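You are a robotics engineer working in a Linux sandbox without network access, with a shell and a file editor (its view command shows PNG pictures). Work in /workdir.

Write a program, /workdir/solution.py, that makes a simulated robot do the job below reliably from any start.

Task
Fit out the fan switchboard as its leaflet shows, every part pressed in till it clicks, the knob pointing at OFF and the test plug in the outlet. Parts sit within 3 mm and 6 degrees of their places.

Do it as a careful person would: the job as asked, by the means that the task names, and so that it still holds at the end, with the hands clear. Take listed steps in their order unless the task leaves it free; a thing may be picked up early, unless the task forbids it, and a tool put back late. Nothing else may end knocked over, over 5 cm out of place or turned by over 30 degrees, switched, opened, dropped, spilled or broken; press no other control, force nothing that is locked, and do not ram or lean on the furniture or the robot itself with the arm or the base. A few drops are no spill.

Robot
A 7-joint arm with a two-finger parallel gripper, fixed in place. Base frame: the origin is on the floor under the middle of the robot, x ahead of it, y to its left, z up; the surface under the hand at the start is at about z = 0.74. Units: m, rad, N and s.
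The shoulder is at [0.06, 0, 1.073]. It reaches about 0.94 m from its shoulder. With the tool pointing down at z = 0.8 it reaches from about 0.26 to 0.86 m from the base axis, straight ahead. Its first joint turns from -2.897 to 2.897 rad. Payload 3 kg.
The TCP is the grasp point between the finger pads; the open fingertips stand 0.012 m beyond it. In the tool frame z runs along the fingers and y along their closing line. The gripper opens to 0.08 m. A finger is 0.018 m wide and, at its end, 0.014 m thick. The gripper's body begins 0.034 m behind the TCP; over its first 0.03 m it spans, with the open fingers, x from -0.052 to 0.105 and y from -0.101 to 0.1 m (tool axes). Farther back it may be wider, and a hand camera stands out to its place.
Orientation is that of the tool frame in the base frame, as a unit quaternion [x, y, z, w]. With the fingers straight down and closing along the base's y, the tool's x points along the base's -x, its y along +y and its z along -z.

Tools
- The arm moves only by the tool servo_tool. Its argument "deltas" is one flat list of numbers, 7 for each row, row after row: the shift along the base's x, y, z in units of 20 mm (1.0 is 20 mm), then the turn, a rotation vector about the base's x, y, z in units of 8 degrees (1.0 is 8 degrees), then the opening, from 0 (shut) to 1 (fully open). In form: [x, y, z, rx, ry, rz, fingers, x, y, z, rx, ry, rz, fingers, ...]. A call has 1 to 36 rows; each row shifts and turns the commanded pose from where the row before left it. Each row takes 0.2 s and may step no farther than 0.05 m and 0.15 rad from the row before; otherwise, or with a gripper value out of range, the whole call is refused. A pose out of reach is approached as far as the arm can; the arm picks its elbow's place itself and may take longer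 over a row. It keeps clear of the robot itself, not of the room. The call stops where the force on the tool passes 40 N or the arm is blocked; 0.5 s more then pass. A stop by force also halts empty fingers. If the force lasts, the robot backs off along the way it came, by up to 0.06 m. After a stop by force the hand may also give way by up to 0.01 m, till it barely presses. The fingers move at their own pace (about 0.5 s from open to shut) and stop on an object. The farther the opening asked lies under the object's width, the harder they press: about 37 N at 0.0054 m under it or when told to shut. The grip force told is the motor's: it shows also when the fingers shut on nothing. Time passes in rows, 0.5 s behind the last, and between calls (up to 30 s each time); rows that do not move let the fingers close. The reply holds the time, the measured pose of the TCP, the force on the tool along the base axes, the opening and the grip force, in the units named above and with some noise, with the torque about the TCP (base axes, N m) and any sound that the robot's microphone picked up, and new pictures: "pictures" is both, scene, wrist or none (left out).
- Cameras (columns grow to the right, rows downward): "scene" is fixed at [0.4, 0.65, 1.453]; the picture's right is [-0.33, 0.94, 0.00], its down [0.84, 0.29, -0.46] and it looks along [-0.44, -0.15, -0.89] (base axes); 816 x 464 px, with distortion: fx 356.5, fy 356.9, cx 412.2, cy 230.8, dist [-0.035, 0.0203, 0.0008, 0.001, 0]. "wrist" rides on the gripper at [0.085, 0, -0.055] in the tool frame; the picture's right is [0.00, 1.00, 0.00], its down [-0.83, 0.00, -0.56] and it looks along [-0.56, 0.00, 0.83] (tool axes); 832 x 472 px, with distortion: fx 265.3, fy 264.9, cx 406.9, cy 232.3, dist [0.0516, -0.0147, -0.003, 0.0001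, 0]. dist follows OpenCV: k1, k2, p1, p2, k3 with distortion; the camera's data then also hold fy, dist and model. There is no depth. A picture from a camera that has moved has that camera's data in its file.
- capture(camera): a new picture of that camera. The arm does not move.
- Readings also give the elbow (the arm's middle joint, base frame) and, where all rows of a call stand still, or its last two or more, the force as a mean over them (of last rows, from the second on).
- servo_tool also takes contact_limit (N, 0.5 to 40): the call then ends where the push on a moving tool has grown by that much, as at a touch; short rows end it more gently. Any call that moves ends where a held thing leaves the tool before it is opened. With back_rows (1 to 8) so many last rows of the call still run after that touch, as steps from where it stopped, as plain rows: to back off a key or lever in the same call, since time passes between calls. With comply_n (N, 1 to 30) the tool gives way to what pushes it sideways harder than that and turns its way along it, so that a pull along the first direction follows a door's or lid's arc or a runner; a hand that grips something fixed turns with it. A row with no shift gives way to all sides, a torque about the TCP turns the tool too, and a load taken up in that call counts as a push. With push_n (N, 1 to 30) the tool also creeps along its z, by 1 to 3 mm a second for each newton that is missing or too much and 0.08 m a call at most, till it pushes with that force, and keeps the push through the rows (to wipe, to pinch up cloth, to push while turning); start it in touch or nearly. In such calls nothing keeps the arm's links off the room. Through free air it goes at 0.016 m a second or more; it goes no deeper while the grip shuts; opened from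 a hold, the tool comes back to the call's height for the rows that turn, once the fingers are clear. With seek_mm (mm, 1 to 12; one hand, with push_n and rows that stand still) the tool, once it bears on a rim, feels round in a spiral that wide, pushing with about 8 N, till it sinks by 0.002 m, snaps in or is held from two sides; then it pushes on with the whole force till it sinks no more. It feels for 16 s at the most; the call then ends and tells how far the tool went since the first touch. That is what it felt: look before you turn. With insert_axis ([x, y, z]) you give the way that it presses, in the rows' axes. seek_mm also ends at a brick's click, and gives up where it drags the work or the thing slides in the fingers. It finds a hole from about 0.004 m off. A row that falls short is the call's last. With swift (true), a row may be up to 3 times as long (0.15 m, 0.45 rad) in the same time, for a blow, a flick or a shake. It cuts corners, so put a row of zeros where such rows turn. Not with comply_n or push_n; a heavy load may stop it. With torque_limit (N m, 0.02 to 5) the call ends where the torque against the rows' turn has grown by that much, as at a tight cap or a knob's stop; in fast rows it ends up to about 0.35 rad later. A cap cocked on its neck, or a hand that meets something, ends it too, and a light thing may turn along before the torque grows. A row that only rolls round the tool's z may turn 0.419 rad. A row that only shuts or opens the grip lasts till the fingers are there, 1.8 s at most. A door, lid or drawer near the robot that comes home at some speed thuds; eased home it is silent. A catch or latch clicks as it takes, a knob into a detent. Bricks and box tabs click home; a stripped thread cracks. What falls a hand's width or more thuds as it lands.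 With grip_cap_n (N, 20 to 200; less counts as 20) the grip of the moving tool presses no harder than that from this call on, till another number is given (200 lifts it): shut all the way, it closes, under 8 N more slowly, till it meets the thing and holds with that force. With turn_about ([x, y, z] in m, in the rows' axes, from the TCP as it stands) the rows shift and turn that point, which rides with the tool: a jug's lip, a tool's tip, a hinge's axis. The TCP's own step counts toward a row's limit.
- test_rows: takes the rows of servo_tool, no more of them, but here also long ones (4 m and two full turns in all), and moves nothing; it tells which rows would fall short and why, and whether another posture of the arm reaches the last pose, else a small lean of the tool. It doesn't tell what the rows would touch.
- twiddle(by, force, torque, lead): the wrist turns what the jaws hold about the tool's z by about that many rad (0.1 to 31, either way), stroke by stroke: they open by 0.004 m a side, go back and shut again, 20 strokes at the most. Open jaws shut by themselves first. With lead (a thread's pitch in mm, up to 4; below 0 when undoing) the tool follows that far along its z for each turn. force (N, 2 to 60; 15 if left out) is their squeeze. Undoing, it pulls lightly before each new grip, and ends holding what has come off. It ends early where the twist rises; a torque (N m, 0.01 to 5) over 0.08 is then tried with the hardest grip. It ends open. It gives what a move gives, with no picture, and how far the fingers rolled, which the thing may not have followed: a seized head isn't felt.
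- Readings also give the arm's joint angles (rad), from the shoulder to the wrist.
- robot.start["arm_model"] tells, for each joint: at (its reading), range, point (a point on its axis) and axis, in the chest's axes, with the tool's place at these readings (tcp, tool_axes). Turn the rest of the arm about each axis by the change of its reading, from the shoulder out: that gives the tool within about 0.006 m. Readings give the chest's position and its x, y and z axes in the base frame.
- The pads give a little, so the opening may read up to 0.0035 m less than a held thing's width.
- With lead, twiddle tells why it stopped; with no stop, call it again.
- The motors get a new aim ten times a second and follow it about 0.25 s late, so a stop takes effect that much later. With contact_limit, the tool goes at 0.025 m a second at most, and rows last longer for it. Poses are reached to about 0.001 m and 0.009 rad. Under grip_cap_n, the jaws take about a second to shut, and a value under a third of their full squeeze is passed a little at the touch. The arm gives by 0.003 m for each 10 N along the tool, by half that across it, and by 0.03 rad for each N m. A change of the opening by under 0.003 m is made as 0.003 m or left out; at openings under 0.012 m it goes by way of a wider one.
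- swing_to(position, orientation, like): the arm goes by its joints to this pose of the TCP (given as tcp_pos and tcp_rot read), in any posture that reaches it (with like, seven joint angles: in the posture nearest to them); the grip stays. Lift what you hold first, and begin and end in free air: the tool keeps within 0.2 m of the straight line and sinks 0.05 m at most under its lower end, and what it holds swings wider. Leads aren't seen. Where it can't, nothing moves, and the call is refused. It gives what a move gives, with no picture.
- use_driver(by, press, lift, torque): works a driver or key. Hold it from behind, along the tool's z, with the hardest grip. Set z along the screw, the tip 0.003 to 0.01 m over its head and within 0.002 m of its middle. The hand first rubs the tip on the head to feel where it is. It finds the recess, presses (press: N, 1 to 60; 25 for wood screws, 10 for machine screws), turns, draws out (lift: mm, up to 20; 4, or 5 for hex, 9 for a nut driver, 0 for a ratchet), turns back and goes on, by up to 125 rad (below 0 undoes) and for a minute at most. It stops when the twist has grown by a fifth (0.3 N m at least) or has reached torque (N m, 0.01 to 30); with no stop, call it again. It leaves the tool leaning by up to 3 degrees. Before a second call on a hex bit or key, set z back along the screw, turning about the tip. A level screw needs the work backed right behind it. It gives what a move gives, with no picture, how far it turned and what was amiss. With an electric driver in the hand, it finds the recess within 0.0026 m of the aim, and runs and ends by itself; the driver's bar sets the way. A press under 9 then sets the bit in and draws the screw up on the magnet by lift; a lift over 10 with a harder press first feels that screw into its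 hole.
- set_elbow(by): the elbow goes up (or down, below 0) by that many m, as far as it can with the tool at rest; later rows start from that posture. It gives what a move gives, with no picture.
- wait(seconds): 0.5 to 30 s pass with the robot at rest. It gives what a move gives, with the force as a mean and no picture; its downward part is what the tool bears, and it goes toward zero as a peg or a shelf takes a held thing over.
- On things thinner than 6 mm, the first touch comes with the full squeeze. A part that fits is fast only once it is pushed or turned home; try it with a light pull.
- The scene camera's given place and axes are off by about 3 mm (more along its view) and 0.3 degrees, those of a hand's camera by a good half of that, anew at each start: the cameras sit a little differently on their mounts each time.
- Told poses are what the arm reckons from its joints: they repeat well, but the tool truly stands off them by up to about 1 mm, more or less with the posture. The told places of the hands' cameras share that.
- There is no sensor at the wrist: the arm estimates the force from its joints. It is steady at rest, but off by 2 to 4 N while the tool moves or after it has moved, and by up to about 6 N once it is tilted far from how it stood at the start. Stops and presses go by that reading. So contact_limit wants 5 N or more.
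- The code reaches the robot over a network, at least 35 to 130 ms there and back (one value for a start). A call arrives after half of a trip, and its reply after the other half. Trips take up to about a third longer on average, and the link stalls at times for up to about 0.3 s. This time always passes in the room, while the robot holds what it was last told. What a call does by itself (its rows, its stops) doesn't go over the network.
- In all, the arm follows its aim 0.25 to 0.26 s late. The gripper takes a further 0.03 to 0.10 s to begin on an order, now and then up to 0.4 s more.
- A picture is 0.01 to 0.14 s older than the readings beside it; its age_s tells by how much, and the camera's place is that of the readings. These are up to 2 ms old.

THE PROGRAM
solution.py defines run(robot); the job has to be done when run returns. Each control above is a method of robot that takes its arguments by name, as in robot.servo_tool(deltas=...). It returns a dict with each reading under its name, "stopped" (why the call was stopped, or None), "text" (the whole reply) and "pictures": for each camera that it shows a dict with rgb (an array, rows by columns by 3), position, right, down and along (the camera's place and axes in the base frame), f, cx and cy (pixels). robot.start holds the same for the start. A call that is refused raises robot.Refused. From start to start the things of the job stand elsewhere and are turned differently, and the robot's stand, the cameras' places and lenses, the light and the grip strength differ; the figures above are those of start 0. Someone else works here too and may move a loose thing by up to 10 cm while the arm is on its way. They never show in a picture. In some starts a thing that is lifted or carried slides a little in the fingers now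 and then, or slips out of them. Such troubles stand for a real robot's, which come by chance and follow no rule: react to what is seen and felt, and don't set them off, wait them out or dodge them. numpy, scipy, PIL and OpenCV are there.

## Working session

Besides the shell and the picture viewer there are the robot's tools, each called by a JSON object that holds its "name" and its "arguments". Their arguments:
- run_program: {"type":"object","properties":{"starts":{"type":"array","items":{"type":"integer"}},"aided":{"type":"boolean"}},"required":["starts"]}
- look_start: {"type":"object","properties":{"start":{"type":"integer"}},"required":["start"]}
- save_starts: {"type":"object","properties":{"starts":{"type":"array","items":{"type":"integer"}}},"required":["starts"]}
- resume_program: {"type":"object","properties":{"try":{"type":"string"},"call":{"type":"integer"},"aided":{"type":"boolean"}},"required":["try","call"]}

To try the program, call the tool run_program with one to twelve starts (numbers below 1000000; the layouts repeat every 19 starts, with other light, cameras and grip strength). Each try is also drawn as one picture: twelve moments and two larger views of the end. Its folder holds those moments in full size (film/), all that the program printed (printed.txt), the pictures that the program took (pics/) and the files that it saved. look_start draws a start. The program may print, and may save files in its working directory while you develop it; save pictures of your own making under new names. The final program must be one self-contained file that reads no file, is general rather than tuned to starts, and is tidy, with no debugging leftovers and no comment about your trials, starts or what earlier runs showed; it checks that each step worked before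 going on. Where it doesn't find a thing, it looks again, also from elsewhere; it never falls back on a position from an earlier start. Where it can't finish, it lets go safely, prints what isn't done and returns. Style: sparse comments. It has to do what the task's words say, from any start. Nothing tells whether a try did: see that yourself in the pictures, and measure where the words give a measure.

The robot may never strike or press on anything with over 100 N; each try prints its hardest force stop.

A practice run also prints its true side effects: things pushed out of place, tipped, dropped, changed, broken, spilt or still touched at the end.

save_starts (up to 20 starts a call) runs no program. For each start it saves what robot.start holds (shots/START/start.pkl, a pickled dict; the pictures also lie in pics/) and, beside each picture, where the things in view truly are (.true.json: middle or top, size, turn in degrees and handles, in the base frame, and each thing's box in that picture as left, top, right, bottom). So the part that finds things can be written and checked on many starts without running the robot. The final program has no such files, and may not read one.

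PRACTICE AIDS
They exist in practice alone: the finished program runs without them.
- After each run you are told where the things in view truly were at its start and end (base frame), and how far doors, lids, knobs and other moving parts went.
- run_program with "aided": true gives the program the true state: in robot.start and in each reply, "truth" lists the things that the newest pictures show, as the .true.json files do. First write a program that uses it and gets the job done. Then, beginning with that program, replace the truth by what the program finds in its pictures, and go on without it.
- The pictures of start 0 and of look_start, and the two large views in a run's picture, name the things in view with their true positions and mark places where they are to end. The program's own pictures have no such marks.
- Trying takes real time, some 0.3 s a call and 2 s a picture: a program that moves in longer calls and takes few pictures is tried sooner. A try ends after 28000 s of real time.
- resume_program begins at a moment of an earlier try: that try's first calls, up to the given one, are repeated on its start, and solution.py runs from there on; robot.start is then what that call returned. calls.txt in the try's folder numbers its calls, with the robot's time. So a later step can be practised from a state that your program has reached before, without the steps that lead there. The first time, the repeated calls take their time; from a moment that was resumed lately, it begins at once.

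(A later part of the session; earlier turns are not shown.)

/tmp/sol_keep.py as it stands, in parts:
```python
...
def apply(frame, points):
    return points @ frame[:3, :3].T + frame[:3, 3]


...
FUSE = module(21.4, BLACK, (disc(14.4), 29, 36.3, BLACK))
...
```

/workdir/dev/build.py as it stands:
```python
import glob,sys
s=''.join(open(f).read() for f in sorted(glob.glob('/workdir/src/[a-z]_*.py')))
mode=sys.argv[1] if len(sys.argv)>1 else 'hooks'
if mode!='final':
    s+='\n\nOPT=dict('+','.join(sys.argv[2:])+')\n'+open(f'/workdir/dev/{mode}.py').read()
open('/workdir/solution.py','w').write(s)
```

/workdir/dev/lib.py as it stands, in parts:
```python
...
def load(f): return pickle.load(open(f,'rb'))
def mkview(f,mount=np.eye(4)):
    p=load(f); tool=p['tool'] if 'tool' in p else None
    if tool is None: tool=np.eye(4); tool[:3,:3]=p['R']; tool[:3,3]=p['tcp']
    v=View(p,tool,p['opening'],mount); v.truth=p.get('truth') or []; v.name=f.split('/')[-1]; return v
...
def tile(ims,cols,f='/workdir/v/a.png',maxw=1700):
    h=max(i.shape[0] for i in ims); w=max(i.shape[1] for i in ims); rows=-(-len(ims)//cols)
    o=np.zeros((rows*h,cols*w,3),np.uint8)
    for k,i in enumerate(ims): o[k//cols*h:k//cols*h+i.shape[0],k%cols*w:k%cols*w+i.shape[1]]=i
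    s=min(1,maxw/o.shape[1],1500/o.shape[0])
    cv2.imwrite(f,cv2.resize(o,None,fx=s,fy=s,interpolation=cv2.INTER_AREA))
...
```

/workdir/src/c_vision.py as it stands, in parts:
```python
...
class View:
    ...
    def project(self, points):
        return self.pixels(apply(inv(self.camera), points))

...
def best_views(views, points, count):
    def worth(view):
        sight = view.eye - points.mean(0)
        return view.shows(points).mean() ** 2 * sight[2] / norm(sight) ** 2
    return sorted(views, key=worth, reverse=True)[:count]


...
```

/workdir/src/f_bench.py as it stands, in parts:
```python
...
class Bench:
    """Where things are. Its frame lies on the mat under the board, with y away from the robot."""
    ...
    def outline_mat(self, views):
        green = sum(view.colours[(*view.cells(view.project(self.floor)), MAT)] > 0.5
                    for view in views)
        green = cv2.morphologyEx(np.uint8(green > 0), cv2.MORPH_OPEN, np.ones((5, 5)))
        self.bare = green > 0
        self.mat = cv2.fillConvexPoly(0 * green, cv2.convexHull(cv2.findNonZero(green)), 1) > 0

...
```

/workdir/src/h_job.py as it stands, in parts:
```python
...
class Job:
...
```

{"name": "run_program", "arguments": {"starts": [104,105,106,107,108,109,110,111,112,113,114,115], "aided": true}}

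```text
start 104: the program ran to its end; ended at 101 s after 55 calls; force stops 0; side effects: none; picture: runs/025_start104/film.png
truly, at the start (base frame, m): black fuse module middle [0.215, 0.359, 0.758], turned 98.0 degrees; red lamp module middle [0.19, 0.439, 0.755], turned -136.0 degrees; white switch module middle [0.27, 0.404, 0.756], turned 28.0 degrees; grey regulator module middle [0.339, 0.299, 0.759], turned 156.0 degrees; white switch module middle [0.057, 0.495, 0.756], turned 14.0 degrees; white outlet module middle [0.209, 0.625, 0.754], turned -145.0 degrees; cover frame middle [0.381, 0.599, 0.745], turned -49.0 degrees; speed knob middle [0.156, 0.49, 0.749], turned -174.0 degrees; orange test plug middle [0.491, 0.376, 0.761], turned -108.0 degrees; yellow scrap tray middle [0.043, 0.658, 0.752], turned -45.0 degrees; white grille middle [-0.088, 0.774, 0.822], turned -45.0 degrees; red spinner nut middle [-0.088, 0.774, 0.815], turned -45.0 degrees
truly, at the end (base frame, m): black fuse module middle [0.287, 0.527, 0.798], turned -177.0 degrees; red lamp module middle [0.19, 0.439, 0.755], turned -136.0 degrees; white switch module middle [0.27, 0.404, 0.756], turned 28.0 degrees; grey regulator module middle [0.339, 0.299, 0.759], turned 156.0 degrees; white switch module middle [0.057, 0.495, 0.756], turned 14.0 degrees; white outlet module middle [0.209, 0.625, 0.754], turned -145.0 degrees; cover frame middle [0.381, 0.599, 0.745], turned -49.0 degrees; speed knob middle [0.156, 0.49, 0.749], turned -174.0 degrees; orange test plug middle [0.491, 0.376, 0.761], turned -108.0 degrees; cracked impeller middle [0.161, 0.787, 0.756], turned -45.0 degrees; yellow scrap tray middle [0.043, 0.658, 0.752], turned -45.0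 degrees; switchboard leaflet middle [0.508, 0.736, 0.873], turned -46.0 degrees; white grille middle [-0.088, 0.774, 0.822], turned -45.0 degrees; exhaust fan leaflet middle [0.183, 1.046, 0.873], turned -45.0 degrees
 100.6 Traceback (most recent call last):
  File "solution.py", line 1554, in run
    try: _run(robot)
         ~~~~^^^^^^^
  File "solution.py", line 1469, in run
    job.work()
    ~~~~~~~~^^
  File "solution.py", line 1595, in _w
    for part in self.parts[:OPT['UPTO']]: self.install(part)
                                          ~~~~~~~~~~~~^^^^^^
  File "solution.py", line 1446, in install
    self.advance(part)
    ~~~~~~~~~~~~^^^^^^
  File "solution.py", line 1535, in g
    try: r = f(self, *a, **k)
             ~^^^^^^^^^^^^^^^
  File "solution.py", line 1412, in advance
    self.survey()
    ~~~~~~~~~~~^^
  File "solution.py", line 1601, in _s2
    if _done and self.surveys >= OPT['SURVEYS']: raise SystemError('enough')
                                                 ^^^^^^^^^^^^^^^^^^^^^^^^^^^
SystemError: enough

 100.6 end {'calls': 54, 'views': 16}

start 105: the program ran to its end; ended at 100 s after 55 calls; force stops 0; side effects: none; picture: runs/025_start105/film.png
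truly, at the start (base frame, m): black fuse module middle [0.032, 0.71, 0.758], turned -3.0 degrees; red lamp module middle [0.449, 0.396, 0.755], turned -114.0 degrees; white switch module middle [0.379, 0.441, 0.756], turned -84.0 degrees; grey regulator module middle [0.414, 0.624, 0.759], turned -169.0 degrees; white switch module middle [0.352, 0.392, 0.756], turned -103.0 degrees; white outlet module middle [0.26, 0.433, 0.754], turned -179.0 degrees; cover frame middle [0.194, 0.698, 0.745], turned -4.0 degrees; speed knob middle [0.023, 0.506, 0.749], turned -148.0 degrees; orange test plug middle [0.357, 0.74, 0.762], turned -167.0 degrees; red t-shirt middle [0.608, 0.562, 0.757], its own corners (two of the hem, then the upper outer ends) [[0.667, 0.658, 0.757], [0.522, 0.599, 0.753], [0.555, 0.387, 0.761], [0.647, 0.431, 0.784]], the middle of its top edge [0.648, 0.515, 0.741], 36% lying open
truly, at the end (base frame, m): black fuse module middle [0.212, 0.583, 0.798], turned 46.0 degrees; red lamp module middle [0.449, 0.396, 0.755], turned -114.0 degrees; white switch module middle [0.379, 0.441, 0.756], turned -84.0 degrees; grey regulator module middle [0.414, 0.624, 0.759], turned -169.0 degrees; white switch module middle [0.352, 0.392, 0.756], turned -103.0 degrees; white outlet module middle [0.26, 0.433, 0.754], turned -179.0 degrees; cover frame middle [0.194, 0.698, 0.745], turned -4.0 degrees; speed knob middle [0.023, 0.506, 0.749], turned -148.0 degrees; orange test plug middle [0.357, 0.74, 0.762], turned -167.0 degrees; cracked impeller middle [-0.093, 0.67, 0.756], turned 0.0 degrees; switchboard leaflet middle [0.188, 0.918, 0.873], turned -4.0 degrees; yellow scrap tray middle [-0.085, 0.495, 0.752], turned 0.0 degrees; white grille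 middle [-0.26, 0.485, 0.822], turned 0.0 degrees; exhaust fan leaflet middle [-0.26, 0.869, 0.873], turned 0.0 degrees
 100.0 Traceback (most recent call last):
  File "solution.py", line 1554, in run
    try: _run(robot)
         ~~~~^^^^^^^
  File "solution.py", line 1469, in run
    job.work()
    ~~~~~~~~^^
  File "solution.py", line 1595, in _w
    for part in self.parts[:OPT['UPTO']]: self.install(part)
                                          ~~~~~~~~~~~~^^^^^^
  File "solution.py", line 1446, in install
    self.advance(part)
    ~~~~~~~~~~~~^^^^^^
  File "solution.py", line 1535, in g
    try: r = f(self, *a, **k)
             ~^^^^^^^^^^^^^^^
  File "solution.py", line 1412, in advance
    self.survey()
    ~~~~~~~~~~~^^
  File "solution.py", line 1601, in _s2
    if _done and self.surveys >= OPT['SURVEYS']: raise SystemError('enough')
                                                 ^^^^^^^^^^^^^^^^^^^^^^^^^^^
SystemError: enough

 100.0 end {'calls': 54, 'views': 16}

start 106: the program ran to its end; ended at 124 s after 66 calls; force stops 0; side effects: none; picture: runs/025_start106/film.png
truly, at the start (base frame, m): black fuse module middle [0.557, -0.013, 0.759], turned 176.0 degrees; red lamp module middle [0.308, 0.052, 0.755], turned -164.0 degrees; white switch module middle [0.374, -0.017, 0.756], turned -96.0 degrees; grey regulator module middle [0.33, 0.174, 0.759], turned -44.0 degrees; white switch module middle [0.34, 0.281, 0.756], turned -33.0 degrees; white outlet module middle [0.342, 0.355, 0.754], turned -178.0 degrees; cover frame middle [0.617, 0.242, 0.745], turned -96.0 degrees; speed knob middle [0.464, 0.344, 0.749], turned 72.0 degrees; orange test plug middle [0.65, 0.062, 0.761], turned -146.0 degrees; yellow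 scrap tray middle [0.395, 0.485, 0.752], turned -90.0 degrees; cracked impeller middle [0.57, 0.493, 0.756], turned -90.0 degrees; white grille middle [0.385, 0.66, 0.822], turned -90.0 degrees; red spinner nut middle [0.385, 0.66, 0.815], turned -90.0 degrees
truly, at the end (base frame, m): black fuse module middle [0.463, 0.164, 0.788], turned -90.0 degrees; red lamp module middle [0.308, 0.052, 0.755], turned -164.0 degrees; white switch module middle [0.374, -0.017, 0.756], turned -96.0 degrees; grey regulator module middle [0.33, 0.174, 0.759], turned -44.0 degrees; white switch module middle [0.34, 0.281, 0.756], turned -33.0 degrees; white outlet module middle [0.342, 0.355, 0.754], turned -178.0 degrees; cover frame middle [0.617, 0.242, 0.745], turned -96.0 degrees; speed knob middle [0.464, 0.344, 0.749], turned 72.0 degrees; orange test plug middle [0.65, 0.062, 0.761], turned -146.0 degrees; cracked impeller middle [0.57, 0.493, 0.756], turned -90.0 degrees; switchboard leaflet middle [0.816, 0.219, 0.873], turned -87.0 degrees; yellow scrap tray middle [0.395, 0.485, 0.752], turned -90.0 degrees; white grille middle [0.385, 0.66, 0.822], turned -90.0 degrees; exhaust fan leaflet middle [0.769, 0.66, 0.873], turned -90.0 degrees
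 124.2 Traceback (most recent call last):
  File "solution.py", line 1554, in run
    try: _run(robot)
         ~~~~^^^^^^^
  File "solution.py", line 1469, in run
    job.work()
    ~~~~~~~~^^
  File "solution.py", line 1595, in _w
    for part in self.parts[:OPT['UPTO']]: self.install(part)
                                          ~~~~~~~~~~~~^^^^^^
  File "solution.py", line 1446, in install
    self.advance(part)
    ~~~~~~~~~~~~^^^^^^
  File "solution.py", line 1535, in g
    try: r = f(self, *a, **k)
             ~^^^^^^^^^^^^^^^
  File "solution.py", line 1412, in advance
    self.survey()
    ~~~~~~~~~~~^^
  File "solution.py", line 1601, in _s2
    if _done and self.surveys >= OPT['SURVEYS']: raise SystemError('enough')
                                                 ^^^^^^^^^^^^^^^^^^^^^^^^^^^
SystemError: enough

 124.2 end {'calls': 65, 'views': 18}

start 107: the program ran to its end; ended at 93 s after 56 calls; force stops 0; side effects: none; picture: runs/025_start107/film.png
truly, at the start (base frame, m): black fuse module middle [0.37, 0.417, 0.758], turned -38.0 degrees; red lamp module middle [0.153, 0.482, 0.755], turned -16.0 degrees; white switch module middle [0.252, 0.381, 0.756], turned 97.0 degrees; grey regulator module middle [0.075, 0.519, 0.759], turned 165.0 degrees; white switch module middle [0.203, 0.419, 0.756], turned -68.0 degrees; white outlet module middle [-0.001, 0.591, 0.754], turned -116.0 degrees; cover frame middle [0.311, 0.715, 0.745], turned 121.0 degrees; speed knob middle [0.084, 0.678, 0.749], turned -141.0 degrees; orange test plug middle [0.439, 0.482, 0.761], turned -118.0 degrees; red t-shirt middle [0.509, 0.285, 0.757], its own corners (two of the hem, then the upper outer ends) [[0.619, 0.312, 0.757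], [0.474, 0.373, 0.753], [0.348, 0.199, 0.761], [0.444, 0.166, 0.784]], the middle of its top edge [0.504, 0.225, 0.741], 36% lying open
truly, at the end (base frame, m): black fuse module middle [0.161, 0.614, 0.791], turned -67.0 degrees; red lamp module middle [0.153, 0.482, 0.755], turned -16.0 degrees; grey regulator module middle [0.075, 0.519, 0.759], turned 165.0 degrees; white switch module middle [0.203, 0.419, 0.756], turned -68.0 degrees; white outlet module middle [-0.001, 0.591, 0.754], turned -116.0 degrees; cover frame middle [0.311, 0.715, 0.745], turned 121.0 degrees; speed knob middle [0.084, 0.678, 0.749], turned -141.0 degrees; orange test plug middle [0.439, 0.482, 0.761], turned -118.0 degrees; cracked impeller middle [0.09, 0.857, 0.756], turned -45.0 degrees; yellow scrap tray middle [-0.028, 0.728, 0.752], turned -45.0 degrees; switchboard leaflet middle [0.492, 0.813, 0.873], turned -42.0 degrees; white grille middle [-0.159, 0.845, 0.822], turned -45.0 degrees; exhaust fan leaflet middle [0.112, 1.116, 0.873], turned -45.0 degrees
  92.7 Traceback (most recent call last):
  File "solution.py", line 1554, in run
    try: _run(robot)
         ~~~~^^^^^^^
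  File "solution.py", line 1469, in run
    job.work()
    ~~~~~~~~^^
  File "solution.py", line 1595, in _w
    for part in self.parts[:OPT['UPTO']]: self.install(part)
                                          ~~~~~~~~~~~~^^^^^^
  File "solution.py", line 1446, in install
    self.advance(part)
    ~~~~~~~~~~~~^^^^^^
  File "solution.py", line 1535, in g
    try: r = f(self, *a, **k)
             ~^^^^^^^^^^^^^^^
  File "solution.py", line 1412, in advance
    self.survey()
    ~~~~~~~~~~~^^
  File "solution.py", line 1601, in _s2
    if _done and self.surveys >= OPT['SURVEYS']: raise SystemError('enough')
                                                 ^^^^^^^^^^^^^^^^^^^^^^^^^^^
SystemError: enough

  92.7 end {'calls': 55, 'views': 16}

start 108: the program ran to its end; ended at 104 s after 55 calls; force stops 0; side effects: none; picture: runs/025_start108/film.png
truly, at the start (base frame, m): black fuse module middle [0.227, 0.343, 0.758], turned -21.0 degrees; red lamp module middle [0.156, 0.348, 0.755], turned 126.0 degrees; white switch module middle [0.111, 0.453, 0.756], turned 167.0 degrees; grey regulator module middle [0.329, 0.318, 0.759], turned -106.0 degrees; white switch module middle [0.031, 0.502, 0.756], turned -43.0 degrees; white outlet module middle [0.182, 0.75, 0.754], turned -153.0 degrees; cover frame middle [0.347, 0.591, 0.745], turned 122.0 degrees; speed knob middle [0.116, 0.706, 0.749], turned -119.0 degrees; orange test plug middle [0.458, 0.436, 0.762], turned -137.0 degrees; yellow scrap tray middle [-0.028, 0.658, 0.752], turned -45.0 degrees; white grille middle [-0.159, 0.774, 0.822], turned -45.0 degrees; red spinner nut middle [-0.159, 0.774, 0.815], turned -45.0 degrees
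truly, at the end (base frame, m): black fuse module middle [0.324, 0.455, 0.798], turned 7.0 degrees; red lamp module middle [0.156, 0.348, 0.755], turned 126.0 degrees; white switch module middle [0.111, 0.453, 0.756], turned 167.0 degrees; grey regulator module middle [0.329, 0.318, 0.759], turned -106.0 degrees; white switch module middle [0.031, 0.502, 0.756], turned -43.0 degrees; white outlet module middle [0.182, 0.75, 0.754], turned -153.0 degrees; cover frame middle [0.347, 0.591, 0.745], turned 122.0 degrees; speed knob middle [0.116, 0.706, 0.749], turned -119.0 degrees; orange test plug middle [0.458, 0.436, 0.762], turned -137.0 degrees; cracked impeller middle [0.09, 0.787, 0.756], turned -45.0 degrees; switchboard leaflet middle [0.477, 0.745, 0.873], turned -49.0 degrees; yellow scrap tray middle [-0.028, 0.658, 0.752], turned -45.0 degrees; white grille middle [-0.159, 0.774, 0.822], turned -45.0 degrees; red spinner nut middle [-0.159, 0.774, 0.815], turned -45.0 degrees; exhaust fan leaflet middle [0.112, 1.046, 0.873], turned -45.0 degrees
 103.9 Traceback (most recent call last):
  File "solution.py", line 1554, in run
    try: _run(robot)
         ~~~~^^^^^^^
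  File "solution.py", line 1469, in run
    job.work()
    ~~~~~~~~^^
  File "solution.py", line 1595, in _w
    for part in self.parts[:OPT['UPTO']]: self.install(part)
                                          ~~~~~~~~~~~~^^^^^^
  File "solution.py", line 1446, in install
    self.advance(part)
    ~~~~~~~~~~~~^^^^^^
  File "solution.py", line 1535, in g
    try: r = f(self, *a, **k)
             ~^^^^^^^^^^^^^^^
  File "solution.py", line 1412, in advance
    self.survey()
    ~~~~~~~~~~~^^
  File "solution.py", line 1601, in _s2
    if _done and self.surveys >= OPT['SURVEYS']: raise SystemError('enough')
                                                 ^^^^^^^^^^^^^^^^^^^^^^^^^^^
SystemError: enough

 103.9 end {'calls': 54, 'views': 16}

start 109: the program ran to its end; ended at 102 s after 55 calls; force stops 0; side effects: none; picture: runs/025_start109/film.png
truly, at the start (base frame, m): black fuse module middle [0.057, 0.459, 0.758], turned -97.0 degrees; red lamp module middle [0.174, 0.355, 0.755], turned 45.0 degrees; white switch module middle [0.158, 0.427, 0.756], turned 158.0 degrees; grey regulator module middle [0.382, 0.414, 0.759], turned 77.0 degrees; white switch module middle [0.244, 0.344, 0.756], turned 41.0 degrees; white outlet module middle [-0.007, 0.511, 0.754], turned 137.0 degrees; cover frame middle [0.289, 0.692, 0.745], turned -52.0 degrees; speed knob middle [0.102, 0.725, 0.749], turned -5.0 degrees; orange test plug middle [0.433, 0.559, 0.761], turned 50.0 degrees; red t-shirt middle [0.474, 0.25, 0.757], its own corners (two of the hem, then the upper outer ends) [[0.583, 0.277, 0.757], [0.439, 0.338, 0.753], [0.312, 0.164, 0.761], [0.408, 0.13, 0.784]], the middle of its top edge [0.469, 0.189, 0.741], 36% lying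 open; switchboard leaflet middle [0.464, 0.771, 0.873], turned -46.0 degrees
truly, at the end (base frame, m): white switch module middle [0.158, 0.427, 0.756], turned 158.0 degrees; white outlet module middle [-0.007, 0.511, 0.754], turned 137.0 degrees; cover frame middle [0.289, 0.692, 0.745], turned -52.0 degrees; speed knob middle [0.102, 0.725, 0.749], turned -5.0 degrees; cracked impeller middle [0.055, 0.822, 0.756], turned -45.0 degrees; yellow scrap tray middle [-0.064, 0.693, 0.752], turned -45.0 degrees; switchboard leaflet middle [0.464, 0.771, 0.873], turned -46.0 degrees; exhaust fan leaflet middle [0.077, 1.081, 0.873], turned -45.0 degrees
 101.7 Traceback (most recent call last):
  File "solution.py", line 1554, in run
    try: _run(robot)
         ~~~~^^^^^^^
  File "solution.py", line 1469, in run
    job.work()
    ~~~~~~~~^^
  File "solution.py", line 1595, in _w
    for part in self.parts[:OPT['UPTO']]: self.install(part)
                                          ~~~~~~~~~~~~^^^^^^
  File "solution.py", line 1446, in install
    self.advance(part)
    ~~~~~~~~~~~~^^^^^^
  File "solution.py", line 1535, in g
    try: r = f(self, *a, **k)
             ~^^^^^^^^^^^^^^^
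  File "solution.py", line 1412, in advance
    self.survey()
    ~~~~~~~~~~~^^
  File "solution.py", line 1601, in _s2
    if _done and self.surveys >= OPT['SURVEYS']: raise SystemError('enough')
                                                 ^^^^^^^^^^^^^^^^^^^^^^^^^^^
SystemError: enough

 101.7 end {'calls': 54, 'views': 16}

start 110: the program ran to its end; ended at 109 s after 55 calls; force stops 0; side effects: none; picture: runs/025_start110/film.png
truly, at the start (base frame, m): black fuse module middle [0.39, 0.001, 0.758], turned 35.0 degrees; red lamp module middle [0.556, -0.055, 0.755], turned -65.0 degrees; white switch module middle [0.353, 0.172, 0.756], turned 117.0 degrees; grey regulator module middle [0.489, -0.088, 0.759], turned -6.0 degrees; white switch module middle [0.637, 0.34, 0.756], turned -36.0 degrees; white outlet module middle [0.374, 0.287, 0.754], turned 9.0 degrees; cover frame middle [0.674, 0.171, 0.745], turned -92.0 degrees; speed knob middle [0.59, 0.278, 0.749], turned -176.0 degrees; orange test plug middle [0.621, -0.046, 0.763], turned 94.0 degrees; yellow scrap tray middle [0.445, 0.435, 0.752], turned -90.0 degrees; white grille middle [0.435, 0.61, 0.822], turned -90.0 degrees; red spinner nut middle [0.435, 0.61, 0.815], turned -90.0 degrees; cracked impeller middle [0.62, 0.443, 0.756], turned -90.0 degrees
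truly, at the end (base frame, m): black fuse module middle [0.527, 0.159, 0.798], turned 47.0 degrees; red lamp module middle [0.556, -0.055, 0.755], turned -65.0 degrees; white switch module middle [0.353, 0.172, 0.756], turned 117.0 degrees; grey regulator module middle [0.489, -0.088, 0.759], turned -6.0 degrees; white switch module middle [0.637, 0.34, 0.756], turned -36.0 degrees; white outlet module middle [0.374, 0.287, 0.754], turned 9.0 degrees; cover frame middle [0.674, 0.171, 0.745], turned -92.0 degrees; speed knob middle [0.59, 0.278, 0.749], turned -176.0 degrees; orange test plug middle [0.621, -0.046, 0.763], turned 94.0 degrees; cracked impeller middle [0.62, 0.443, 0.756], turned -90.0 degrees; yellow scrap tray middle [0.445, 0.435, 0.752], turned -90.0 degrees; switchboard leaflet middle [0.863, 0.121, 0.873], turned -86.0 degrees; white grille middle [0.435, 0.61, 0.822], turned -90.0 degrees; exhaust fan leaflet middle [0.819, 0.61, 0.873], turned -90.0 degrees
 109.2 Traceback (most recent call last):
  File "solution.py", line 1554, in run
    try: _run(robot)
         ~~~~^^^^^^^
  File "solution.py", line 1469, in run
    job.work()
    ~~~~~~~~^^
  File "solution.py", line 1595, in _w
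    for part in self.parts[:OPT['UPTO']]: self.install(part)
                                          ~~~~~~~~~~~~^^^^^^
  File "solution.py", line 1446, in install
    self.advance(part)
    ~~~~~~~~~~~~^^^^^^
  File "solution.py", line 1535, in g
    try: r = f(self, *a, **k)
             ~^^^^^^^^^^^^^^^
  File "solution.py", line 1412, in advance
    self.survey()
    ~~~~~~~~~~~^^
  File "solution.py", line 1601, in _s2
    if _done and self.surveys >= OPT['SURVEYS']: raise SystemError('enough')
                                                 ^^^^^^^^^^^^^^^^^^^^^^^^^^^
SystemError: enough

 109.2 end {'calls': 54, 'views': 16}

start 111: the program ran to its end; ended at 102 s after 55 calls; force stops 0; side effects: none; picture: runs/025_start111/film.png
truly, at the start (base frame, m): black fuse module middle [0.393, 0.388, 0.758], turned 165.0 degrees; red lamp module middle [0.203, 0.369, 0.755], turned 98.0 degrees; white switch module middle [0.173, 0.706, 0.756], turned -114.0 degrees; grey regulator module middle [0.282, 0.273, 0.759], turned 169.0 degrees; white switch module middle [0.098, 0.51, 0.756], turned -55.0 degrees; white outlet module middle [0.063, 0.567, 0.754], turned -142.0 degrees; cover frame middle [0.364, 0.623, 0.745], turned -42.0 degrees; speed knob middle [0.159, 0.428, 0.749], turned -101.0 degrees; orange test plug middle [0.448, 0.432, 0.761], turned -102.0 degrees; yellow scrap tray middle [0.007, 0.693, 0.752], turned -45.0 degrees; white grille middle [-0.124, 0.81, 0.822], turned -45.0 degrees; cracked impeller middle [0.125, 0.822, 0.756], turned -45.0 degrees
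truly, at the end (base frame, m): black fuse module middle [0.281, 0.48, 0.791], turned 78.0 degrees; red lamp module middle [0.203, 0.369, 0.755], turned 98.0 degrees; white switch module middle [0.173, 0.706, 0.756], turned -114.0 degrees; grey regulator module middle [0.282, 0.273, 0.759], turned 169.0 degrees; white switch module middle [0.098, 0.51, 0.756], turned -55.0 degrees; white outlet module middle [0.063, 0.567, 0.754], turned -142.0 degrees; cover frame middle [0.364, 0.623, 0.745], turned -42.0 degrees; speed knob middle [0.159, 0.428, 0.749], turned -101.0 degrees; orange test plug middle [0.448, 0.432, 0.761], turned -102.0 degrees; cracked impeller middle [0.125, 0.822, 0.756], turned -45.0 degrees; switchboard leaflet middle [0.473, 0.761, 0.873], turned -45.0 degrees; yellow scrap tray middle [0.007, 0.693, 0.752], turned -45.0 degrees; exhaust fan leaflet middle [0.148, 1.081, 0.873], turned -45.0 degrees
 101.7 Traceback (most recent call last):
  File "solution.py", line 1554, in run
    try: _run(robot)
         ~~~~^^^^^^^
  File "solution.py", line 1469, in run
    job.work()
    ~~~~~~~~^^
  File "solution.py", line 1595, in _w
    for part in self.parts[:OPT['UPTO']]: self.install(part)
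                                          ~~~~~~~~~~~~^^^^^^
  File "solution.py", line 1446, in install
    self.advance(part)
    ~~~~~~~~~~~~^^^^^^
  File "solution.py", line 1535, in g
    try: r = f(self, *a, **k)
             ~^^^^^^^^^^^^^^^
  File "solution.py", line 1412, in advance
    self.survey()
    ~~~~~~~~~~~^^
  File "solution.py", line 1601, in _s2
    if _done and self.surveys >= OPT['SURVEYS']: raise SystemError('enough')
                                                 ^^^^^^^^^^^^^^^^^^^^^^^^^^^
SystemError: enough

 101.7 end {'calls': 54, 'views': 16}

start 112: the program ran to its end; ended at 118 s after 66 calls; force stops 0; side effects: none; picture: runs/025_start112/film.png
truly, at the start (base frame, m): black fuse module middle [0.144, 0.458, 0.758], turned -50.0 degrees; red lamp module middle [0.5, 0.497, 0.755], turned -99.0 degrees; white switch module middle [0.187, 0.337, 0.756], turned -73.0 degrees; grey regulator module middle [0.426, 0.462, 0.759], turned -148.0 degrees; white switch module middle [0.036, 0.617, 0.756], turned -141.0 degrees; white outlet module middle [0.074, 0.669, 0.754], turned -132.0 degrees; cover frame middle [0.276, 0.65, 0.745], turned -40.0 degrees; speed knob middle [0.066, 0.476, 0.749], turned 8.0 degrees; orange test plug middle [0.441, 0.571, 0.761], turned 141.0 degrees; yellow scrap tray middle [-0.063, 0.693, 0.752], turned -45.0 degrees; cracked impeller middle [0.055, 0.822, 0.756], turned -45.0 degrees; white grille middle [-0.194, 0.81, 0.822], turned -45.0 degrees
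truly, at the end (base frame, m): black fuse module middle [0.17, 0.581, 0.798], turned -89.0 degrees; red lamp module middle [0.5, 0.497, 0.755], turned -99.0 degrees; white switch module middle [0.187, 0.337, 0.756], turned -73.0 degrees; grey regulator module middle [0.426, 0.462, 0.759], turned -148.0 degrees; white switch module middle [0.036, 0.617, 0.756], turned -141.0 degrees; white outlet module middle [0.074, 0.669, 0.754], turned -132.0 degrees; cover frame middle [0.276, 0.65, 0.745], turned -40.0 degrees; speed knob middle [0.066, 0.476, 0.749], turned 8.0 degrees; orange test plug middle [0.441, 0.571, 0.761], turned 141.0 degrees; cracked impeller middle [0.055, 0.822, 0.756], turned -45.0 degrees; yellow scrap tray middle [-0.063, 0.693, 0.752], turned -45.0 degrees; switchboard leaflet middle [0.42, 0.789, 0.873], turned -46.0 degrees; white grille middle [-0.194, 0.81, 0.822], turned -45.0 degrees; exhaust fan leaflet middle [0.077, 1.081, 0.873], turned -45.0 degrees
 118.0 Traceback (most recent call last):
  File "solution.py", line 1554, in run
    try: _run(robot)
         ~~~~^^^^^^^
  File "solution.py", line 1469, in run
    job.work()
    ~~~~~~~~^^
  File "solution.py", line 1595, in _w
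    for part in self.parts[:OPT['UPTO']]: self.install(part)
                                          ~~~~~~~~~~~~^^^^^^
  File "solution.py", line 1446, in install
    self.advance(part)
    ~~~~~~~~~~~~^^^^^^
  File "solution.py", line 1535, in g
    try: r = f(self, *a, **k)
             ~^^^^^^^^^^^^^^^
  File "solution.py", line 1412, in advance
    self.survey()
    ~~~~~~~~~~~^^
  File "solution.py", line 1601, in _s2
    if _done and self.surveys >= OPT['SURVEYS']: raise SystemError('enough')
                                                 ^^^^^^^^^^^^^^^^^^^^^^^^^^^
SystemError: enough

 118.0 end {'calls': 65, 'views': 18}

start 113: the program ran to its end; ended at 95 s after 57 calls; force stops 0; side effects: none; picture: runs/025_start113/film.png
truly, at the start (base frame, m): black fuse module middle [0.302, 0.341, 0.758], turned 109.0 degrees; red lamp module middle [0.376, 0.373, 0.755], turned -152.0 degrees; white switch module middle [0.136, 0.585, 0.756], turned 75.0 degrees; grey regulator module middle [0.244, 0.422, 0.759], turned -145.0 degrees; white switch module middle [0.5, 0.504, 0.756], turned 21.0 degrees; white outlet module middle [0.093, 0.663, 0.754], turned -78.0 degrees; cover frame middle [0.387, 0.734, 0.745], turned -45.0 degrees; speed knob middle [0.268, 0.734, 0.749], turned 177.0 degrees; orange test plug middle [0.41, 0.445, 0.761], turned 89.0 degrees; red t-shirt middle [0.545, 0.321, 0.757], its own corners (two of the hem, then the upper outer ends) [[0.654, 0.347, 0.757], [0.51, 0.408, 0.753], [0.383, 0.234, 0.761], [0.479, 0.201, 0.784]], the middle of its top edge [0.54, 0.26, 0.741], 36% lying open
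truly, at the end (base frame, m): black fuse module middle [0.337, 0.532, 0.78], turned -46.0 degrees; red lamp module middle [0.376, 0.373, 0.755], turned -152.0 degrees; white switch module middle [0.136, 0.585, 0.756], turned 75.0 degrees; grey regulator module middle [0.244, 0.422, 0.759], turned -145.0 degrees; white switch module middle [0.5, 0.504, 0.756], turned 21.0 degrees; white outlet module middle [0.093, 0.663, 0.754], turned -78.0 degrees; cover frame middle [0.387, 0.734, 0.745], turned -45.0 degrees; speed knob middle [0.268, 0.734, 0.749], turned 177.0 degrees; orange test plug middle [0.41, 0.445, 0.761], turned 89.0 degrees; cracked impeller middle [0.125, 0.893, 0.756], turned -45.0 degrees; yellow scrap tray middle [0.007, 0.764, 0.752], turned -45.0 degrees; switchboard leaflet middle [0.531, 0.84, 0.873], turned -47.0 degrees; exhaust fan leaflet middle [0.148, 1.152, 0.873], turned -45.0 degrees
  95.3 Traceback (most recent call last):
  File "solution.py", line 1554, in run
    try: _run(robot)
         ~~~~^^^^^^^
  File "solution.py", line 1469, in run
    job.work()
    ~~~~~~~~^^
  File "solution.py", line 1595, in _w
    for part in self.parts[:OPT['UPTO']]: self.install(part)
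                                          ~~~~~~~~~~~~^^^^^^
  File "solution.py", line 1446, in install
    self.advance(part)
    ~~~~~~~~~~~~^^^^^^
  File "solution.py", line 1535, in g
    try: r = f(self, *a, **k)
             ~^^^^^^^^^^^^^^^
  File "solution.py", line 1412, in advance
    self.survey()
    ~~~~~~~~~~~^^
  File "solution.py", line 1601, in _s2
    if _done and self.surveys >= OPT['SURVEYS']: raise SystemError('enough')
                                                 ^^^^^^^^^^^^^^^^^^^^^^^^^^^
SystemError: enough

  95.3 end {'calls': 56, 'views': 16}

start 114: the program ran to its end; ended at 125 s after 66 calls; force stops 0; side effects: none; picture: runs/025_start114/film.png
truly, at the start (base frame, m): black fuse module middle [0.301, 0.614, 0.758], turned 48.0 degrees; red lamp module middle [0.411, 0.535, 0.755], turned 127.0 degrees; white switch module middle [0.177, 0.364, 0.756], turned -118.0 degrees; grey regulator module middle [0.351, 0.345, 0.759], turned -158.0 degrees; white switch module middle [0.35, 0.273, 0.756], turned 125.0 degrees; white outlet module middle [0.273, 0.346, 0.754], turned -86.0 degrees; cover frame middle [0.101, 0.578, 0.745], turned 18.0 degrees; speed knob middle [0.061, 0.318, 0.749], turned 138.0 degrees; orange test plug middle [0.413, 0.664, 0.756], turned 14.0 degrees; yellow scrap tray middle [-0.085, 0.395, 0.752], turned 0.0 degrees; cracked impeller middle [-0.093, 0.57, 0.756], turned 0.0 degrees; white grille middle [-0.26, 0.385, 0.822], turned 0.0 degrees
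truly, at the end (base frame, m): black fuse module middle [0.208, 0.453, 0.791], turned -51.0 degrees; red lamp module middle [0.411, 0.535, 0.755], turned 127.0 degrees; white switch module middle [0.177, 0.364, 0.756], turned -118.0 degrees; grey regulator module middle [0.351, 0.345, 0.759], turned -158.0 degrees; white switch module middle [0.35, 0.273, 0.756], turned 125.0 degrees; white outlet module middle [0.273, 0.346, 0.754], turned -86.0 degrees; cover frame middle [0.101, 0.578, 0.745], turned 18.0 degrees; speed knob middle [0.061, 0.318, 0.749], turned 138.0 degrees; orange test plug middle [0.413, 0.664, 0.756], turned 14.0 degrees; cracked impeller middle [-0.093, 0.57, 0.756], turned 0.0 degrees; switchboard leaflet middle [0.207, 0.783, 0.873], turned 0.0 degrees; yellow scrap tray middle [-0.085, 0.395, 0.752], turned 0.0 degrees; exhaust fan leaflet middle [-0.26, 0.769, 0.873], turned 0.0 degrees; white grille middle [-0.26, 0.385, 0.822], turned 0.0 degrees
 125.3 Traceback (most recent call last):
  File "solution.py", line 1554, in run
    try: _run(robot)
         ~~~~^^^^^^^
  File "solution.py", line 1469, in run
    job.work()
    ~~~~~~~~^^
  File "solution.py", line 1595, in _w
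    for part in self.parts[:OPT['UPTO']]: self.install(part)
                                          ~~~~~~~~~~~~^^^^^^
  File "solution.py", line 1446, in install
    self.advance(part)
    ~~~~~~~~~~~~^^^^^^
  File "solution.py", line 1535, in g
    try: r = f(self, *a, **k)
             ~^^^^^^^^^^^^^^^
  File "solution.py", line 1412, in advance
    self.survey()
    ~~~~~~~~~~~^^
  File "solution.py", line 1601, in _s2
    if _done and self.surveys >= OPT['SURVEYS']: raise SystemError('enough')
                                                 ^^^^^^^^^^^^^^^^^^^^^^^^^^^
SystemError: enough

 125.3 end {'calls': 65, 'views': 18}

start 115: the program ran to its end; ended at 98 s after 55 calls; force stops 0; side effects: none; picture: runs/025_start115/film.png
truly, at the start (base frame, m): black fuse module middle [0.543, -0.028, 0.758], turned -163.0 degrees; red lamp module middle [0.455, -0.335, 0.755], turned -34.0 degrees; white switch module middle [0.281, -0.217, 0.756], turned 87.0 degrees; grey regulator module middle [0.366, -0.108, 0.759], turned -3.0 degrees; white switch module middle [0.253, -0.279, 0.756], turned 123.0 degrees; white outlet module middle [0.478, 0.041, 0.754], turned -139.0 degrees; cover frame middle [0.63, -0.219, 0.745], turned -108.0 degrees; speed knob middle [0.459, -0.071, 0.749], turned 158.0 degrees; orange test plug middle [0.403, -0.43, 0.761], turned -4.0 degrees; red t-shirt middle [0.18, -0.474, 0.757], its own corners (two of the hem, then the upper outer ends) [[0.206, -0.583, 0.757], [0.267, -0.439, 0.753], [0.093, -0.312, 0.761], [0.06, -0.408, 0.784]], the middle of its top edge [0.119, -0.469, 0.741], 36% lying open; switchboard leaflet middle [0.712, -0.445, 0.873], turned -136.0 degrees
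truly, at the end (base frame, m): black fuse module middle [0.467, -0.228, 0.798], turned -83.0 degrees; red lamp module middle [0.455, -0.335, 0.755], turned -34.0 degrees; white switch module middle [0.281, -0.217, 0.756], turned 87.0 degrees; grey regulator module middle [0.366, -0.108, 0.759], turned -3.0 degrees; white switch module middle [0.253, -0.279, 0.756], turned 123.0 degrees; white outlet module middle [0.478, 0.041, 0.754], turned -139.0 degrees; cover frame middle [0.63, -0.219, 0.745], turned -108.0 degrees; speed knob middle [0.459, -0.071, 0.749], turned 158.0 degrees; orange test plug middle [0.403, -0.43, 0.761], turned -4.0 degrees; cracked impeller middle [0.751, -0.054, 0.756], turned -135.0 degrees; yellow scrap tray middle [0.622, 0.064, 0.752], turned -135.0 degrees; switchboard leaflet middle [0.712, -0.445, 0.873], turned -136.0 degrees; white grille middle [0.739, 0.195, 0.822], turned -135.0 degrees; red spinner nut middle [0.739, 0.195, 0.815], turned -135.0 degrees; exhaust fan leaflet middle [1.01, -0.076, 0.873], turned -135.0 degrees
  97.6 Traceback (most recent call last):
  File "solution.py", line 1554, in run
    try: _run(robot)
         ~~~~^^^^^^^
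  File "solution.py", line 1469, in run
    job.work()
    ~~~~~~~~^^
  File "solution.py", line 1595, in _w
    for part in self.parts[:OPT['UPTO']]: self.install(part)
                                          ~~~~~~~~~~~~^^^^^^
  File "solution.py", line 1446, in install
    self.advance(part)
    ~~~~~~~~~~~~^^^^^^
  File "solution.py", line 1535, in g
    try: r = f(self, *a, **k)
             ~^^^^^^^^^^^^^^^
  File "solution.py", line 1412, in advance
    self.survey()
    ~~~~~~~~~~~^^
  File "solution.py", line 1601, in _s2
    if _done and self.surveys >= OPT['SURVEYS']: raise SystemError('enough')
                                                 ^^^^^^^^^^^^^^^^^^^^^^^^^^^
SystemError: enough

  97.6 end {'calls': 54, 'views': 16}
```

```bash
cd /workdir && python3 dev/build.py final && cat > dev/onboard.py <<'EOF'
exec(open('/workdir/dev/lib.py').read())
class Rb: start=dict(opening=.08)
def onboard_cases():
    f='/workdir/dev/onboard.pkl'
    specs=[('024_start100',range(21,28)),('024_start100',range(28,35)),('024_start102',range(18,25)),('024_start102',range(25,32))]
    for d in sorted(glob.glob('/workdir/runs/025_*')):
        n=len(glob.glob(d+'/v*.pkl')); specs.append((d.split('/')[-1],range(n-6,n+1)))
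    for run,ns in specs:
        R='/workdir/runs/'+run+'/'; p=load(R+f'v{ns[-1]:03d}.pkl')
        vs=[mkview(R+f'v{n:03d}.pkl',p['mount']) for n in ns]
        j=Job(Rb); j.mount=p['mount']
        for q,(nm,place,home) in zip(j.parts,p['parts']): q.place,q.home=place,home
        j.parts[0].place=None
        j.bench=Bench(p['board'],j.parts); j.bench.outline_mat(vs)
        tr=[t for v in vs for t in v.truth if 'black fuse' in t['name']][0]
        yield run,j,vs,tr
EOF
for d in runs/025_*; do grep -A1 " board " $d/log.txt | tail -1 | cut -c1-90; done
cat > dev/t1.py <<'EOF'
exec(open('/workdir/dev/onboard.py').read())
ims=[]
for run,j,vs,tr in onboard_cases():
    c=np.array(tr['centre']); print(run,(apply(inv(j.bench.board),c)*1000).round(1),tr['tilt'],tr['foot_top_z'])
    for v in best_views(vs,c+FUSE.corners-FUSE.middle,2):
        u=v.project(c); r=int(265*0.05/norm(c-v.eye))
        im=cv2.getRectSubPix(v.rgb.astype(np.uint8),(2*r,2*r),tuple(map(float,u)))[::-1,::-1,::-1]
        ims.append(cv2.resize(im,(190,190),interpolation=cv2.INTER_CUBIC))
tile(ims,8)
EOF
OMP_NUM_THREADS=1 python3 dev/t1.py
```

```text
 100.6    fuse [-72.2  -7.3   4.3 -28.3  63.2  42.5]
 100.0    fuse None
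 124.2    fuse None
  92.7    fuse [ 14.5 -10.9  -1.1 -11.7  10.9  88.9]
 103.9    fuse None
 101.7    fuse [-297.3  304.2  -39.     4.2   21.2   -0.7]
 109.2    fuse None
 101.7    fuse None
 118.0    fuse None
  95.3    fuse [-54.6 -20.5   8.1 -67.9 -70.6 -70.4]
 125.3    fuse None
  97.6    fuse None
024_start100 [-24.9 -34.1  19.3] 0 [0.78, 0.816]
024_start100 [-24.9 -34.3  19.9] 0 [0.78, 0.816]
024_start102 [-3.6  0.4  1.9] 89 [0.758, 0.803]
024_start102 [-3.4  0.4  2.3] 89 [0.758, 0.803]
025_start104 [-54.2  10.2  20.3] 0 [0.78, 0.816]
025_start105 [-22.1  18.3  19.2] 0 [0.78, 0.816]
025_start106 [ 2.  -2.7  8.7] 40 [0.76, 0.816]
025_start107 [-105.   -16.5   11.8] 87 [0.779, 0.803]
025_start108 [71.5 35.1 20.6] 0 [0.78, 0.816]
025_start109 [70.3  5.   8.8] 120 [0.756, 0.817]
025_start110 [-44.5  10.9  19.7] 0 [0.78, 0.816]
025_start111 [ 25.7 -27.   12. ] 87 [0.779, 0.803]
025_start112 [-74.9  15.6  19.4] 0 [0.78, 0.816]
025_start113 [77.8 -1.1  0.6] 82 [0.756, 0.805]
025_start114 [-26.8 -12.7  12.7] 87 [0.779, 0.803]
025_start115 [-3.8 26.1 17.9] 0 [0.78, 0.816]
```

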